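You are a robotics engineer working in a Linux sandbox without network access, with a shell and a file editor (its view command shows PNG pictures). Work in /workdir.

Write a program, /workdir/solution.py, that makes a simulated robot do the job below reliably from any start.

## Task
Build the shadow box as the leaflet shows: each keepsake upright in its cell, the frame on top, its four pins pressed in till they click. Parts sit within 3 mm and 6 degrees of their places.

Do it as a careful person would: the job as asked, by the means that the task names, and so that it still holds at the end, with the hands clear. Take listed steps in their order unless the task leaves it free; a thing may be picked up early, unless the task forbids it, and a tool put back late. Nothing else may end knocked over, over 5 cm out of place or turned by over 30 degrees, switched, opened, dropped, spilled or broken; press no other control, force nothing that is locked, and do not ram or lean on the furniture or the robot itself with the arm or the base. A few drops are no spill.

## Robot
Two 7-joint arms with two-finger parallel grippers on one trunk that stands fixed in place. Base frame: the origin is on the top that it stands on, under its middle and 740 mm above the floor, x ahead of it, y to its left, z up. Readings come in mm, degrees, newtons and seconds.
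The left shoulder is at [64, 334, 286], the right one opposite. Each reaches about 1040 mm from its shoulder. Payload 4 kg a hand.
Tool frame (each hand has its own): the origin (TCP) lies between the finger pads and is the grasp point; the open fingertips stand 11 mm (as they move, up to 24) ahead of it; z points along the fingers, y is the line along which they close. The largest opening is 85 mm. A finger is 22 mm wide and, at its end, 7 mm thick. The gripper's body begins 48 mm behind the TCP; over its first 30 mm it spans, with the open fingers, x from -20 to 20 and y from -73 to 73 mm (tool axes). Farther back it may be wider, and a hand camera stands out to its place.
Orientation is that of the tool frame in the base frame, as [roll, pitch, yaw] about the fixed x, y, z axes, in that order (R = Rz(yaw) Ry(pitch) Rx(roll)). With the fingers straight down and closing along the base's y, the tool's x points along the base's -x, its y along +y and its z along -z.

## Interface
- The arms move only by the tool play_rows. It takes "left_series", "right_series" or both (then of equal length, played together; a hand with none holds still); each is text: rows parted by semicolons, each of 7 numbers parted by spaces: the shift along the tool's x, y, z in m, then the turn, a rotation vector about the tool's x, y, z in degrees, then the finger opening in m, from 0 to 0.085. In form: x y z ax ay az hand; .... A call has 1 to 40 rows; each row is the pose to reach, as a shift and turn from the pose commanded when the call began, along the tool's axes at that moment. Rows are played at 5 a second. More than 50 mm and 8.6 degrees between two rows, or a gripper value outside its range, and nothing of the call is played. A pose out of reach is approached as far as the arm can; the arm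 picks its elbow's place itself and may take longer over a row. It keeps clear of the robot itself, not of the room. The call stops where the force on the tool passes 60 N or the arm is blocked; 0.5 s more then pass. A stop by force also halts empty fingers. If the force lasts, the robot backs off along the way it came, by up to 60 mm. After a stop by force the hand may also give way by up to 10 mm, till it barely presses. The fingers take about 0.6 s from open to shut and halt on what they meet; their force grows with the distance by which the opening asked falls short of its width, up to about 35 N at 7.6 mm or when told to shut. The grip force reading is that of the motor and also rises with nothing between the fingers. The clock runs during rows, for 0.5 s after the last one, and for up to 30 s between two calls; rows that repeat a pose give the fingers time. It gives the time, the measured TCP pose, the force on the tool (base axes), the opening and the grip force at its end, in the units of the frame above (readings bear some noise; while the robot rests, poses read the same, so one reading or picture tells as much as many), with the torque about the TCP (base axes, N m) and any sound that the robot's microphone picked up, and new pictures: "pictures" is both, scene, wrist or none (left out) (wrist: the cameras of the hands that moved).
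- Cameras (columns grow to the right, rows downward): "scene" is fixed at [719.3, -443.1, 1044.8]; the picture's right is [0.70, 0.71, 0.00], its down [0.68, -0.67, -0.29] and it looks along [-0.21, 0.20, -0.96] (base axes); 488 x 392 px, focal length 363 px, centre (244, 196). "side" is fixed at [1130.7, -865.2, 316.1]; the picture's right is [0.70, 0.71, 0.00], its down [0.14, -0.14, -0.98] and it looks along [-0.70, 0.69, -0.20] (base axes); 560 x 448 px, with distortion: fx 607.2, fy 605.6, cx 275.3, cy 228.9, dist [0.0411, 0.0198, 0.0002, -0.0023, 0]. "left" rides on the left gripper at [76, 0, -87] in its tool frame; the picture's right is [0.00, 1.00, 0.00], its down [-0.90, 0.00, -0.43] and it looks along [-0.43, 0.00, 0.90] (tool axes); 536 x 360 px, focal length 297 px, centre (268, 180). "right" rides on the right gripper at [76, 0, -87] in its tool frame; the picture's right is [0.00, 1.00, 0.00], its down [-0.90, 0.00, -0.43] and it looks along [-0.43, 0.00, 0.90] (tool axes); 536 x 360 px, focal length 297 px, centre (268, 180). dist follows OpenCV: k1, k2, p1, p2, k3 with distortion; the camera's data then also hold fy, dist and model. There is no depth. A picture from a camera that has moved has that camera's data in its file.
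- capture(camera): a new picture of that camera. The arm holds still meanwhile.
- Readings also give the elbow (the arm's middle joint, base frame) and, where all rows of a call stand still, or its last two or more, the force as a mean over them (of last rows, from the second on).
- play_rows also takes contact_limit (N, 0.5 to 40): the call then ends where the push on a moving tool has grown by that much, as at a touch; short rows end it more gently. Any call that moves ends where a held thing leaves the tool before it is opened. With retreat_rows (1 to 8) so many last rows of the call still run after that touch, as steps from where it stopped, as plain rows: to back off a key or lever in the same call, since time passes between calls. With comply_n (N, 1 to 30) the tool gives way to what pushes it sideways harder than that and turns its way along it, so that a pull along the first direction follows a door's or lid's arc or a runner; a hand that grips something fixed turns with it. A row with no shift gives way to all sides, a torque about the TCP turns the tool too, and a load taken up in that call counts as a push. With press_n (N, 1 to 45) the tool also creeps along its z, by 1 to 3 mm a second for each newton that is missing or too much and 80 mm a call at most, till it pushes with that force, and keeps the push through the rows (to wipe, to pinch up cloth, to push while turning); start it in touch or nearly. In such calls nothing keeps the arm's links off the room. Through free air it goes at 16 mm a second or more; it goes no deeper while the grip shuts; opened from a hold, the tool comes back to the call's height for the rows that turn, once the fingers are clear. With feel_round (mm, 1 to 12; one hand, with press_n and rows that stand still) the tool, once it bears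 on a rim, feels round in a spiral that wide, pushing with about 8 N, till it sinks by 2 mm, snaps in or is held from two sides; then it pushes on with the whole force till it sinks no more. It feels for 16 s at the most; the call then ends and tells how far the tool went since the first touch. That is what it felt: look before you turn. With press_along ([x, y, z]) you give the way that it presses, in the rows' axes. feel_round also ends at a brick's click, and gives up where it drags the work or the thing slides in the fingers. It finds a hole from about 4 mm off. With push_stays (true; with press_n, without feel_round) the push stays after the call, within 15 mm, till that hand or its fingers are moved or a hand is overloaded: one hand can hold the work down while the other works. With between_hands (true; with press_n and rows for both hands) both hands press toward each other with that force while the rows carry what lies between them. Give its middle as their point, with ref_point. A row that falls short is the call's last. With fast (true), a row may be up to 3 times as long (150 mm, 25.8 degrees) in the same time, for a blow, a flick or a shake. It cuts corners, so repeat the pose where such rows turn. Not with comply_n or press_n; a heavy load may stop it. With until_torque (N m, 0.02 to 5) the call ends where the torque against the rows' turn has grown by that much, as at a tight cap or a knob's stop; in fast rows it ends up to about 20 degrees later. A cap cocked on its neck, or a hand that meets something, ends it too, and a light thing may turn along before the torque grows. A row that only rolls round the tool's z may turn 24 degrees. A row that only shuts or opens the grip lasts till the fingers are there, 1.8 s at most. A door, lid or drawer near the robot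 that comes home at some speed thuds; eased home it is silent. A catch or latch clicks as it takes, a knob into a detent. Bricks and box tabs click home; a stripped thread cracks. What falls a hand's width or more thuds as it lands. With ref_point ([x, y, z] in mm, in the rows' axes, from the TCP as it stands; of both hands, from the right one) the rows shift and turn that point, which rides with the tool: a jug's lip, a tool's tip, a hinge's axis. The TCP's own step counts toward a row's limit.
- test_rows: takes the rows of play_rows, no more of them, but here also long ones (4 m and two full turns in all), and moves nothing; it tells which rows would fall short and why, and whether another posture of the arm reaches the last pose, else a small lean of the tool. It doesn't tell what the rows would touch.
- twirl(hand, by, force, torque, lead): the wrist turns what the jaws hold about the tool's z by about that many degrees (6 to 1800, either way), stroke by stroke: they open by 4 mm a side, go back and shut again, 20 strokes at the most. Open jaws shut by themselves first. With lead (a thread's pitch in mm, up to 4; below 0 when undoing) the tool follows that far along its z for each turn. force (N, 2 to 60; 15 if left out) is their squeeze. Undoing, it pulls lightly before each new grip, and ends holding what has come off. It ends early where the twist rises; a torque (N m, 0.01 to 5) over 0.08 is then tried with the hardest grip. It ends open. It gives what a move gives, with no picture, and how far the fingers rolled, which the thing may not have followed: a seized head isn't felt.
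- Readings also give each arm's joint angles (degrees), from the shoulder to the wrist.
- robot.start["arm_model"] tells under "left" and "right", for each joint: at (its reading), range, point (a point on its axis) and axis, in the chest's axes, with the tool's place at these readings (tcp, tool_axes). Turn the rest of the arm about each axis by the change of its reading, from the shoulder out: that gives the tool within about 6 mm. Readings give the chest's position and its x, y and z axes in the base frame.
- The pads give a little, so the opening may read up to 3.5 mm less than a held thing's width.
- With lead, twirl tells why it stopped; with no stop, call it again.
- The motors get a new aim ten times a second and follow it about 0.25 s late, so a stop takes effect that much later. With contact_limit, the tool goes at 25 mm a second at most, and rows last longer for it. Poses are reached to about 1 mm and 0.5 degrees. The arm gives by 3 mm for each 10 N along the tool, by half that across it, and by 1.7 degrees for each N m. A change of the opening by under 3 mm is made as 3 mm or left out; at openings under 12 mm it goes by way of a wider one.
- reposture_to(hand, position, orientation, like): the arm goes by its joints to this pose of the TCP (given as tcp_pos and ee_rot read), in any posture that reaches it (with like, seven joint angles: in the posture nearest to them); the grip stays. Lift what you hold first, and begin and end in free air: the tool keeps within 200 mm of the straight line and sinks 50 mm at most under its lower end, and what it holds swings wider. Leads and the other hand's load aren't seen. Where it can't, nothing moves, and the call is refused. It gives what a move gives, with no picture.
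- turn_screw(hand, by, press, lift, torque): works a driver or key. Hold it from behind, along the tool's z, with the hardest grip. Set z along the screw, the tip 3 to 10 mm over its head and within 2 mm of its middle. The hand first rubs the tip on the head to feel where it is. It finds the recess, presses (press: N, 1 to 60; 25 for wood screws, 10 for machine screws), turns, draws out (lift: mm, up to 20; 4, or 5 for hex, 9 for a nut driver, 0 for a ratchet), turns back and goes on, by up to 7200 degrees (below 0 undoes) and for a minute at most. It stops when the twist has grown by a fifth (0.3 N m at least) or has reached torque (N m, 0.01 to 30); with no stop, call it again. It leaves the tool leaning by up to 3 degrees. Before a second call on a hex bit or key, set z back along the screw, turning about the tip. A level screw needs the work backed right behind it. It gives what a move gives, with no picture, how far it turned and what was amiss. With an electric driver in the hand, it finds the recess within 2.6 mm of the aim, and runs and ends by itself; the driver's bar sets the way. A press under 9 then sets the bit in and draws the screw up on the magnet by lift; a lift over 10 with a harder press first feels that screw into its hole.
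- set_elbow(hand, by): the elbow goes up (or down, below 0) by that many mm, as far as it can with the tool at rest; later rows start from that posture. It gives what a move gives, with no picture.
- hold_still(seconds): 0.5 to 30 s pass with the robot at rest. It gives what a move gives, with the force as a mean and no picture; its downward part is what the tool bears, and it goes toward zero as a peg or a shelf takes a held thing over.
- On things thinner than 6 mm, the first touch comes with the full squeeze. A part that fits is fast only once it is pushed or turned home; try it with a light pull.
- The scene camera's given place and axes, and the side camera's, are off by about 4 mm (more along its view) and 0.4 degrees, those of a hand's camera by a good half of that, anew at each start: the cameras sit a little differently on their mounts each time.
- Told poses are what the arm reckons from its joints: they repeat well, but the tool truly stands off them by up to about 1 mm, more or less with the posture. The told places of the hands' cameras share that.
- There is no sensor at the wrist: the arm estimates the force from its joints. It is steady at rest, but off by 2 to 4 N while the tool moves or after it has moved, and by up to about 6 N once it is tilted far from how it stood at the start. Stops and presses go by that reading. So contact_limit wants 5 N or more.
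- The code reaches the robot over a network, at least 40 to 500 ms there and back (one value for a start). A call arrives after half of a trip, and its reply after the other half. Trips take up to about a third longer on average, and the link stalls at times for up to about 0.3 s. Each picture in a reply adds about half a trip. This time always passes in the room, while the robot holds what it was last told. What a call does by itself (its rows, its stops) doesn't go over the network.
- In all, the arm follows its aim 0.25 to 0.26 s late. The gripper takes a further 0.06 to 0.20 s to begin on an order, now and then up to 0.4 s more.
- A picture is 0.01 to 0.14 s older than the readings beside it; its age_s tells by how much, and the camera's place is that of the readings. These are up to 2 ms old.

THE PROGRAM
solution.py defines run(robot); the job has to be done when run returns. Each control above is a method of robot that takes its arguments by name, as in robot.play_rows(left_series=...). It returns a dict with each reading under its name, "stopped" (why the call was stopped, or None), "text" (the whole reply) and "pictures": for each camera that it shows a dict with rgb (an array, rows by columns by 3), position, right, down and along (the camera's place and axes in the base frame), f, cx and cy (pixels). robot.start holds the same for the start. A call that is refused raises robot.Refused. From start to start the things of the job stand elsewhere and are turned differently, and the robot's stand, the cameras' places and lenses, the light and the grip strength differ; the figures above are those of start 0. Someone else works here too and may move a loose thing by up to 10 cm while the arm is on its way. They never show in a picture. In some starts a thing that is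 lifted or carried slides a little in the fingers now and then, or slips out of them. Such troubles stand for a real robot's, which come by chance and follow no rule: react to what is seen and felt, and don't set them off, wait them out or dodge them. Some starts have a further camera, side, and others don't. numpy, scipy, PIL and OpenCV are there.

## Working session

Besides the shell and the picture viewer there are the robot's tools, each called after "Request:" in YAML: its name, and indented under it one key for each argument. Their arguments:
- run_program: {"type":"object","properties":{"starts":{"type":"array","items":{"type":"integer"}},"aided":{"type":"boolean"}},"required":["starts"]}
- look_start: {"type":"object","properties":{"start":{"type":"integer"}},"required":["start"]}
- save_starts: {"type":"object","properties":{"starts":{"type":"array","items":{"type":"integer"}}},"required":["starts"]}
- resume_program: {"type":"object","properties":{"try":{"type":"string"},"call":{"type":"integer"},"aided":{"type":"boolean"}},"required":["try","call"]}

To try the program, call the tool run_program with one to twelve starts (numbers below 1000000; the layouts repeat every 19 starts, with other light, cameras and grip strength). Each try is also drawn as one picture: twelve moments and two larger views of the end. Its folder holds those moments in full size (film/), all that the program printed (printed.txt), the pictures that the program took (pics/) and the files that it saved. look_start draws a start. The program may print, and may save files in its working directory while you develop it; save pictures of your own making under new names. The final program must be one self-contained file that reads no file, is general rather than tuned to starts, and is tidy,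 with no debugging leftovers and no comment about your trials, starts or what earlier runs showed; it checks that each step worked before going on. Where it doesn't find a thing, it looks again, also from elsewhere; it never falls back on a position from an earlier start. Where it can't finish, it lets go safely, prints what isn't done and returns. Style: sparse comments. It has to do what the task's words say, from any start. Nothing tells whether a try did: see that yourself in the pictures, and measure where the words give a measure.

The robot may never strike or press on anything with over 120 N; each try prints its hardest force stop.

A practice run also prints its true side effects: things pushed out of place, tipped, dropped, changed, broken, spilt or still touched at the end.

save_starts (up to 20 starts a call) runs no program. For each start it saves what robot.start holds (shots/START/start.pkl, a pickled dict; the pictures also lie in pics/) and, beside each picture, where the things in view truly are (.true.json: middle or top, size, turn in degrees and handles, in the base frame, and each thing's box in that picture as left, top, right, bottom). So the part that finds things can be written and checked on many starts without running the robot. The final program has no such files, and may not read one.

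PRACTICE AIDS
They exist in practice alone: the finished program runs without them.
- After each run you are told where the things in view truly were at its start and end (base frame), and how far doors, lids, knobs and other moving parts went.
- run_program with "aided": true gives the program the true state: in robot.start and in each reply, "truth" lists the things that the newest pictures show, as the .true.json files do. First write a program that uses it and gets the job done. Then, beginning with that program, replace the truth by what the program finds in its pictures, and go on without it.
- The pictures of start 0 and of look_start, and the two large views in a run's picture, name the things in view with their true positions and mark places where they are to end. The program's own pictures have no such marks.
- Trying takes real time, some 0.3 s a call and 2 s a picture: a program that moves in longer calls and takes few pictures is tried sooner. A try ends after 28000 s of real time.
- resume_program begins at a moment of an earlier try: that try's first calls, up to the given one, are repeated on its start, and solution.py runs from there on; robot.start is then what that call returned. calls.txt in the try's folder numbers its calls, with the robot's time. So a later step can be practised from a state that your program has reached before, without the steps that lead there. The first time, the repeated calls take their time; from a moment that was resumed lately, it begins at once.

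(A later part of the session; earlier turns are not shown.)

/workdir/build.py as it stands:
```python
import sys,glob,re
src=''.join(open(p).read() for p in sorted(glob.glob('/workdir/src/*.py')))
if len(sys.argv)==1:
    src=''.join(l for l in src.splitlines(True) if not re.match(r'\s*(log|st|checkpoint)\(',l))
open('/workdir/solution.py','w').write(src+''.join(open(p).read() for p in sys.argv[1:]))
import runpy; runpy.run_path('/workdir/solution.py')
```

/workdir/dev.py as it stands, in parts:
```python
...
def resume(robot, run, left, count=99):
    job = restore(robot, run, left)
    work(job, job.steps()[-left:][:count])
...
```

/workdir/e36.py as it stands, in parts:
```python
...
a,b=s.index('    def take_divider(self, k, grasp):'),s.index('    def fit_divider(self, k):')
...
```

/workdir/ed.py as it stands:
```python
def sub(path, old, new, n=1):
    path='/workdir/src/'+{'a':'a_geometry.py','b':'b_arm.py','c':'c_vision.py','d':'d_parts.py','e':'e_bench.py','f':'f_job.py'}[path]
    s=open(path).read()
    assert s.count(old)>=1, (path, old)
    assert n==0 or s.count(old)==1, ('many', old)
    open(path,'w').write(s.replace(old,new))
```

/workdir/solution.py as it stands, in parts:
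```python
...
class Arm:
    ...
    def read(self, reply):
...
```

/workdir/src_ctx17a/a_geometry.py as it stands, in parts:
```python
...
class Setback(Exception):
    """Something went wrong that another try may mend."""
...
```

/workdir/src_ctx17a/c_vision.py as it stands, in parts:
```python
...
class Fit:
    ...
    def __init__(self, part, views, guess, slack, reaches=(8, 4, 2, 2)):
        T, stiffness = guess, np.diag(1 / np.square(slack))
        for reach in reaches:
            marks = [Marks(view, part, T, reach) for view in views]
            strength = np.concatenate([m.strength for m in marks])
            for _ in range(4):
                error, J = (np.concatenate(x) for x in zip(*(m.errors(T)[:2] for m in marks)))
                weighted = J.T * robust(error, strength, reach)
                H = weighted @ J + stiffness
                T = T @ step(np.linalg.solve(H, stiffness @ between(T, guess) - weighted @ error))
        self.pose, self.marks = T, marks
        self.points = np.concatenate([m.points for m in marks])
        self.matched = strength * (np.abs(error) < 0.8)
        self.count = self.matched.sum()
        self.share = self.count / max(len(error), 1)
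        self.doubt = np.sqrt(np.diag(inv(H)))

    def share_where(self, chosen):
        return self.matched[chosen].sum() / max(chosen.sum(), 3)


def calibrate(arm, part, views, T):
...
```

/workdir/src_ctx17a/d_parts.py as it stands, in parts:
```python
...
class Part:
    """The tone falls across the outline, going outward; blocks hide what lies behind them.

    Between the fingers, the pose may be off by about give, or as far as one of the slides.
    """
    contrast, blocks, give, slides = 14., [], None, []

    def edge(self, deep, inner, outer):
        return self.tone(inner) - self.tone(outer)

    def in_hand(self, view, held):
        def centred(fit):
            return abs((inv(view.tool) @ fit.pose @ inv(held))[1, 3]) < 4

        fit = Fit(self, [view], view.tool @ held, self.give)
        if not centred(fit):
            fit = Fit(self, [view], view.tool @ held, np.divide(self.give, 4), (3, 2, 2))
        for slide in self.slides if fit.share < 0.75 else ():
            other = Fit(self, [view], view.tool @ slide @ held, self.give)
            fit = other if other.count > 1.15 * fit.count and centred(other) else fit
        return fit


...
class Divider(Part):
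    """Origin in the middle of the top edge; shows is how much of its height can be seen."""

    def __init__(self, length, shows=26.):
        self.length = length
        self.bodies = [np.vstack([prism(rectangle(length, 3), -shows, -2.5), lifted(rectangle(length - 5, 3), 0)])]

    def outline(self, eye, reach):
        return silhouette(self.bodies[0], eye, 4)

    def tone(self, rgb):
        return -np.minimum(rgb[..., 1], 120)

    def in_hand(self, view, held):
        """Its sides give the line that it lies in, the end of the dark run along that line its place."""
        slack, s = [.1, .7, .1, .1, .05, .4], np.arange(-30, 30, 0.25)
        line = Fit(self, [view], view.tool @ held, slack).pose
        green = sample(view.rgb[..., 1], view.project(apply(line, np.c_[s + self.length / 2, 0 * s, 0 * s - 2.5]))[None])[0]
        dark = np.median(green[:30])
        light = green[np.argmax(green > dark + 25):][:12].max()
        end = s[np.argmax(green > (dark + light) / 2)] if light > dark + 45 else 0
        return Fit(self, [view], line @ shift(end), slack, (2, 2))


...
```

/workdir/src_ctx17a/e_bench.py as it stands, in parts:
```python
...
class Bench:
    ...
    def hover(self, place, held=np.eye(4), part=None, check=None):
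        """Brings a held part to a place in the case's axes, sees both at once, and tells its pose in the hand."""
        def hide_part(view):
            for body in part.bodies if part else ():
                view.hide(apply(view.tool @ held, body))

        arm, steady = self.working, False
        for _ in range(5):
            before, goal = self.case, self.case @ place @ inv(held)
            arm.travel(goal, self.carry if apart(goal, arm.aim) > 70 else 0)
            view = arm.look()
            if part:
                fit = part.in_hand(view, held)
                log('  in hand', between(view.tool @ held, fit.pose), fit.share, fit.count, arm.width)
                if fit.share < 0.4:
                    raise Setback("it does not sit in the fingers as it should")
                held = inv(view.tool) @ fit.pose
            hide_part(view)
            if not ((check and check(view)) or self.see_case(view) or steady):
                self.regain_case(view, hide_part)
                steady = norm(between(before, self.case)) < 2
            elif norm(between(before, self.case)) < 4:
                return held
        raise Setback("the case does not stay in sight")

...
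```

```bash
cd /workdir && cat > e49.py <<'EOF'
from ed import sub
sub('d', '''    Between the fingers, the pose may be off by about give, or as far as one of the slides.
    """
    contrast, blocks, give, slides = 14., [], None, []
''', '''    Between the fingers, the pose may be off by about give, or as far as one of the slides,
    and at least the share plain of the outline shows.
    """
    contrast, blocks, give, slides, plain = 14., [], None, [], 0.4
''')
sub('d', '''shows is how much of its height can be seen."""

''', '''shows is how much of its height can be seen."""
    plain = 0.2

''')
sub('e', "if fit.share < 0.4:\n                    raise Setback(\"it does not sit in the fingers", "if fit.share < part.plain:\n                    raise Setback(\"it does not sit in the fingers")
sub('c', '''        self.pose, self.marks = T, marks
        self.points = np.concatenate([m.points for m in marks])
        self.matched = strength * (np.abs(error) < 0.8)
        self.count = self.matched.sum()
''', '''        self.pose = T
        self.count = (strength * (np.abs(error) < 0.8)).sum()
''')
sub('c', '''
    def share_where(self, chosen):
        return self.matched[chosen].sum() / max(chosen.sum(), 3)
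''', '')
EOF
grep -n "share_where\|\.marks\|\.matched\|fit\.points" src/*.py; python3 e49.py; cat > exp.py <<'EOF'
def run(robot):
    resume(robot,'136_start148',4)
EOF
python3 build.py dev.py exp.py
```

```text
src/c_vision.py:200:        self.pose, self.marks = T, marks
src/c_vision.py:202:        self.matched = strength * (np.abs(error) < 0.8)
src/c_vision.py:203:        self.count = self.matched.sum()
src/c_vision.py:207:    def share_where(self, chosen):
src/c_vision.py:208:        return self.matched[chosen].sum() / max(chosen.sum(), 3)
```

Request:
resume_program:
  try: "136_start148"
  call: 580

```text
start 148: the program ran to its end; ended at 1625 s after 261 calls; force stops 0; side effects: none; picture: runs/137_start148/film.png
truly, at the start (base frame, mm): keepsake case middle [505.0, -192.0, 18.0], turned 0.0 degrees; lighthouse tile middle [248.0, -205.0, 19.0], turned -3.0 degrees; star tile middle [441.0, -56.0, 9.0], turned -45.0 degrees; boat tile middle [163.0, -282.0, 18.0], turned 3.0 degrees; compass tile middle [163.0, -128.0, 17.0], turned -1.0 degrees; heart tile middle [355.0, -320.0, 17.0], turned -25.0 degrees; bottle tile middle [226.0, 29.0, 10.0], turned 173.0 degrees; house tile middle [248.0, -282.0, 18.0], turned 1.0 degrees; photo tile middle [328.0, -169.0, 17.0], turned -53.0 degrees; spool tile middle [163.0, -205.0, 20.0], turned 0.0 degrees; long divider middle [735.0, -314.0, 17.0], turned -4.0 degrees; short divider middle [740.0, -248.0, 17.0], turned -4.0 degrees; long divider middle [737.0, -281.0, 17.0], turned -4.0 degrees; short divider middle [742.0, -215.0, 17.0], turned -4.0 degrees; glazed frame middle [749.0, -105.0, 20.0], turned -4.0 degrees; corner pin middle [221.0, -74.0, 14.0], turned -121.0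 degrees
truly, at the end (base frame, mm): keepsake case middle [516.0, -180.0, 18.0], turned 1.0 degrees; lighthouse tile middle [456.0, -132.0, 17.0], turned 1.0 degrees; star tile middle [515.0, -129.0, 15.0], turned 2.0 degrees; boat tile middle [573.0, -129.0, 16.0], turned 1.0 degrees; compass tile middle [457.0, -182.0, 15.0], turned 2.0 degrees; heart tile middle [516.0, -180.0, 16.0], turned 1.0 degrees; bottle tile middle [574.0, -179.0, 16.0], turned 1.0 degrees; house tile middle [459.0, -232.0, 16.0], turned 1.0 degrees; photo tile middle [518.0, -230.0, 15.0], turned 1.0 degrees; spool tile middle [576.0, -229.0, 18.0], turned 2.0 degrees; long divider middle [517.0, -206.0, 19.0], turned 1.0 degrees; short divider middle [546.0, -179.0, 19.0], turned -89.0 degrees; long divider middle [515.0, -155.0, 19.0], turned 1.0 degrees; short divider middle [487.0, -181.0, 19.0], turned 91.0 degrees; glazed frame middle [517.0, -180.0, 41.0], turned 1.0 degrees; corner pin middle [422.0, -102.0, 44.0], turned -1.0 degrees
The shadow box is built.
```

```bash
cd /workdir; ls shots | head -30 | tr '\n' ' '
```

```text
0 1 10 11 12 13 14 15 16 17 18 2 3 4 5 6 7 8 9 
```

```bash
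cd /workdir && grep -c "heard: snap" runs/137_start148/trace.txt; grep -nE "peck|^ *in -?[0-9]|stirred|eased|SETBACK|snap" runs/137_start148/log.txt | cut -c1-150
```

```text
4
15:   peck 4.2 at [606.6 -99.3  87.9] err [ 0.6 -0.  -1.8  0.  -0.3  0.3] F [-2.3  1.3  3.7] w 12.70  
16:   in 10.3 at [606.5 -99.2  81.8] err [ 0.6 -0.1 -2.7  0.   0.2  0.3] F [-1.8  1.1  5.4] w 12.70  
17:   eased 10.4 at [606.5 -99.2  81.7] err [-0.   0.   0.1 -0.1 -0.  -0. ] F [-0.4  1.7  1.6] w 12.70  
26:   pressed -0.5 at [605.8 -98.5  83.1] err [  1.6   0.8 -10.5  -0.2   0.4   0.1] F [-2.3 -0.1 14.4] w 0.00  ['heard: snap']
65:   peck 5.2 at [ 439.8 -111.8   76.4] err [ 0.6  0.1 -0.6 -0.2 -0.1 -0.2] F [-1.4  1.7  3.2] w 12.70  
66:   in 12.0 at [ 439.6 -111.8   69.6] err [ 0.9 -0.  -0.5 -0.2  0.  -0.2] F [-1.3  1.1  4.7] w 12.70  
67:   eased 12.1 at [ 439.6 -111.8   69.5] err [-0.1  0.   0.  -0.  -0.1  0. ] F [-0.9  1.6  2.2] w 12.70  
75:   pressed -0.4 at [ 422.  -102.6   83.3] err [-3.   2.  -7.6 -0.3 -0.6  0.1] F [ 0.1 -1.2 13.6] w 0.00  ['heard: snap']
99:   peck 4.9 at [ 607.8 -279.1   77.1] err [ 1.1 -0.1 -0.2  0.   0.1 -0.2] F [0.2 0.5 4.8] w 12.70  
100:   in 10.8 at [ 607.8 -279.1   71.2] err [ 2.1 -0.1 -0.6  0.   0.3 -0.2] F [-0.5 -0.1  8. ] w 12.70  
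101:   eased 10.9 at [ 607.8 -279.1   71.1] err [-0.1 -0.   0.   0.  -0.  -0. ] F [0.5 0.2 3.6] w 12.70  
113:   pressed -0.6 at [ 610.5 -259.3   83. ] err [  4.5  -1.2 -16.4   0.3   0.9   0.1] F [-3.4 -0.4 23.6] w 0.00  ['heard: snap']
146:   peck 4.8 at [ 432.3 -281.4   77.8] err [ 1.3 -0.4 -0.  -0.  -0.3  0.3] F [1.2 1.8 3.7] w 12.70  
147:   in 10.1 at [ 432.7 -281.8   72.5] err [ 2.6 -0.2 -1.2  0.1  0.2  0.1] F [0.4 1.  8.4] w 12.70  
148:   eased 10.1 at [ 432.7 -281.8   72.5] err [-0.  0.  0.  0. -0. -0.] F [1.  1.9 3.1] w 12.70  
158:   pressed -0.0 at [ 425.  -262.6   83.6] err [-0.8 -1.5 -8.   0.2 -0.2 -0.1] F [-0.2  2.6 16.4] w 0.00  ['heard: snap']
```

View /workdir/runs/137_start148/film.png

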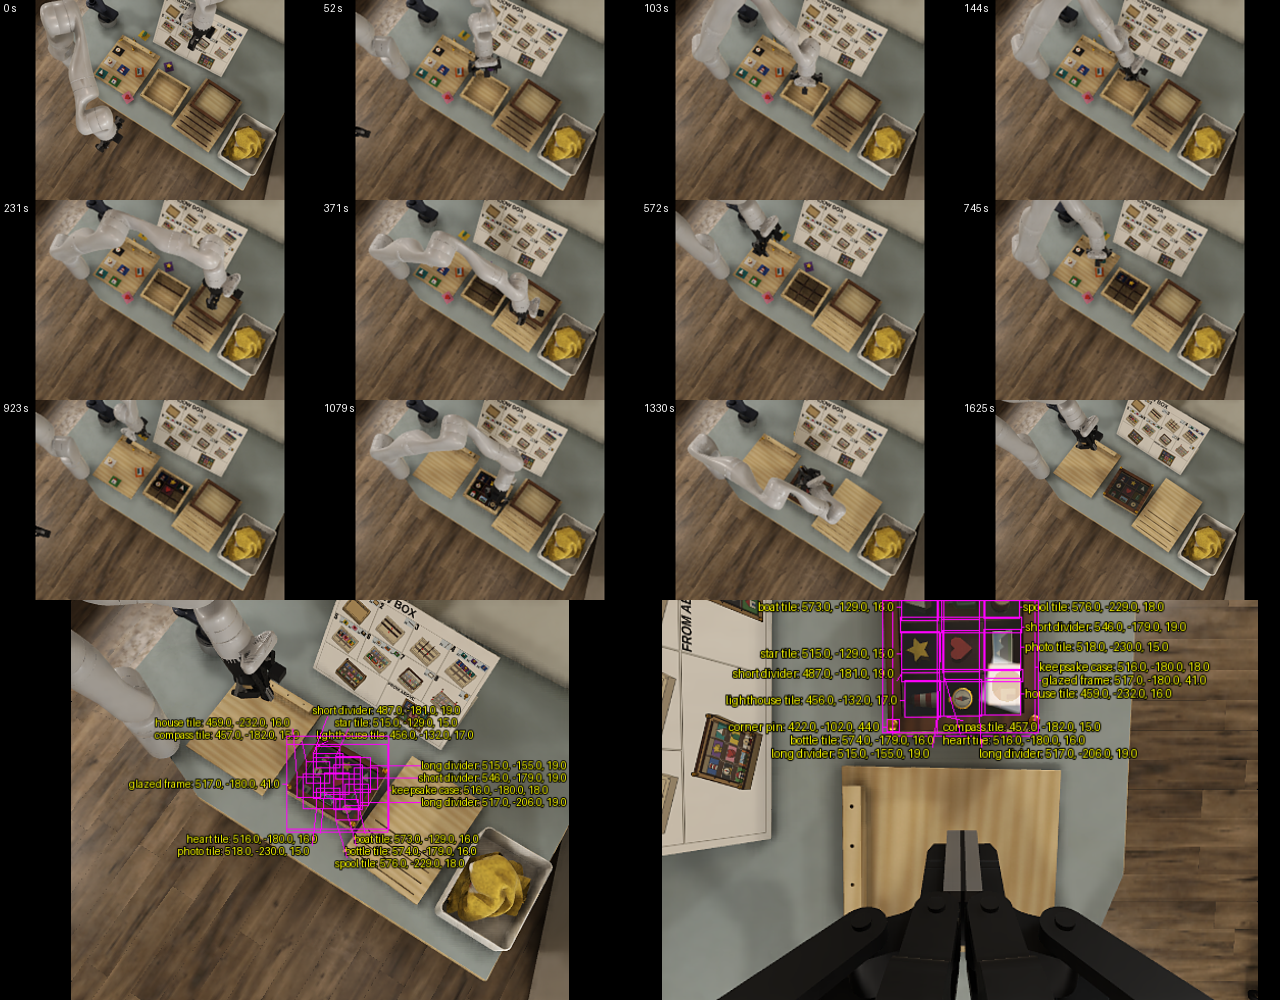

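```bash
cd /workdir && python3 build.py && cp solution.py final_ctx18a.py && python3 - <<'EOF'
import ast, re, collections, builtins
src=open('solution.py').read(); t=ast.parse(src)
loads=collections.Counter(); stores=collections.Counter(); aload=collections.Counter(); astore=collections.Counter(); defs=[]
for n in ast.walk(t):
    if isinstance(n,ast.Name): (loads if isinstance(n.ctx,ast.Load) else stores)[n.id]+=1
    elif isinstance(n,ast.Attribute): (aload if isinstance(n.ctx,ast.Load) else astore)[n.attr]+=1
    elif isinstance(n,(ast.FunctionDef,ast.ClassDef)): defs.append(n.name)
    elif isinstance(n,ast.arg): stores[n.arg]+=1
    elif isinstance(n,ast.alias): stores[n.asname or n.name]+=1
    elif isinstance(n,ast.ExceptHandler) and n.name: stores[n.name]+=1
print('unused defs',[d for d in defs if not loads[d] and not aload[d]])
print('unused names',[s for s in stores if not loads[s] and not aload[s]])
print('unused attrs',[s for s in astore if not aload[s] and not loads[s]])
print('undefined',[s for s in loads if s not in stores and s not in defs and not hasattr(builtins,s)])
for f in ast.walk(t):
    if isinstance(f,ast.FunctionDef):
        l={n.id for n in ast.walk(f) if isinstance(n,ast.Name) and isinstance(n.ctx,ast.Load)}
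        s={n.id for n in ast.walk(f) if isinstance(n,ast.Name) and isinstance(n.ctx,ast.Store)}|{a.arg for a in f.args.args}
        u=s-l-{'_','self'}
        if u: print('  unused local',f.name,u)
print(len(src.splitlines()), max(map(len,src.splitlines())))
EOF
grep -nE "\blog\(|\bst\(|checkpoint|traceback|open\(|pickle|truth" solution.py; python3 build.py dev.py; rm -rf src_ctx18a; cp -r src src_ctx18a
```

```text
unused defs ['run']
unused names ['_']
unused attrs []
undefined []
  unused local edge {'deep'}
  unused local outline {'reach'}
  unused local outline {'reach'}
  unused local outline {'eye', 'reach'}
  unused local outline {'reach'}
  unused local nearest {'other'}
  unused local outline {'reach'}
  unused local outline {'eye', 'reach'}
  unused local outline {'reach'}
2137 149
441:    d = np.log(np.maximum(rgb, 0) + 12) - np.log(np.float32(colour) + 12)
```

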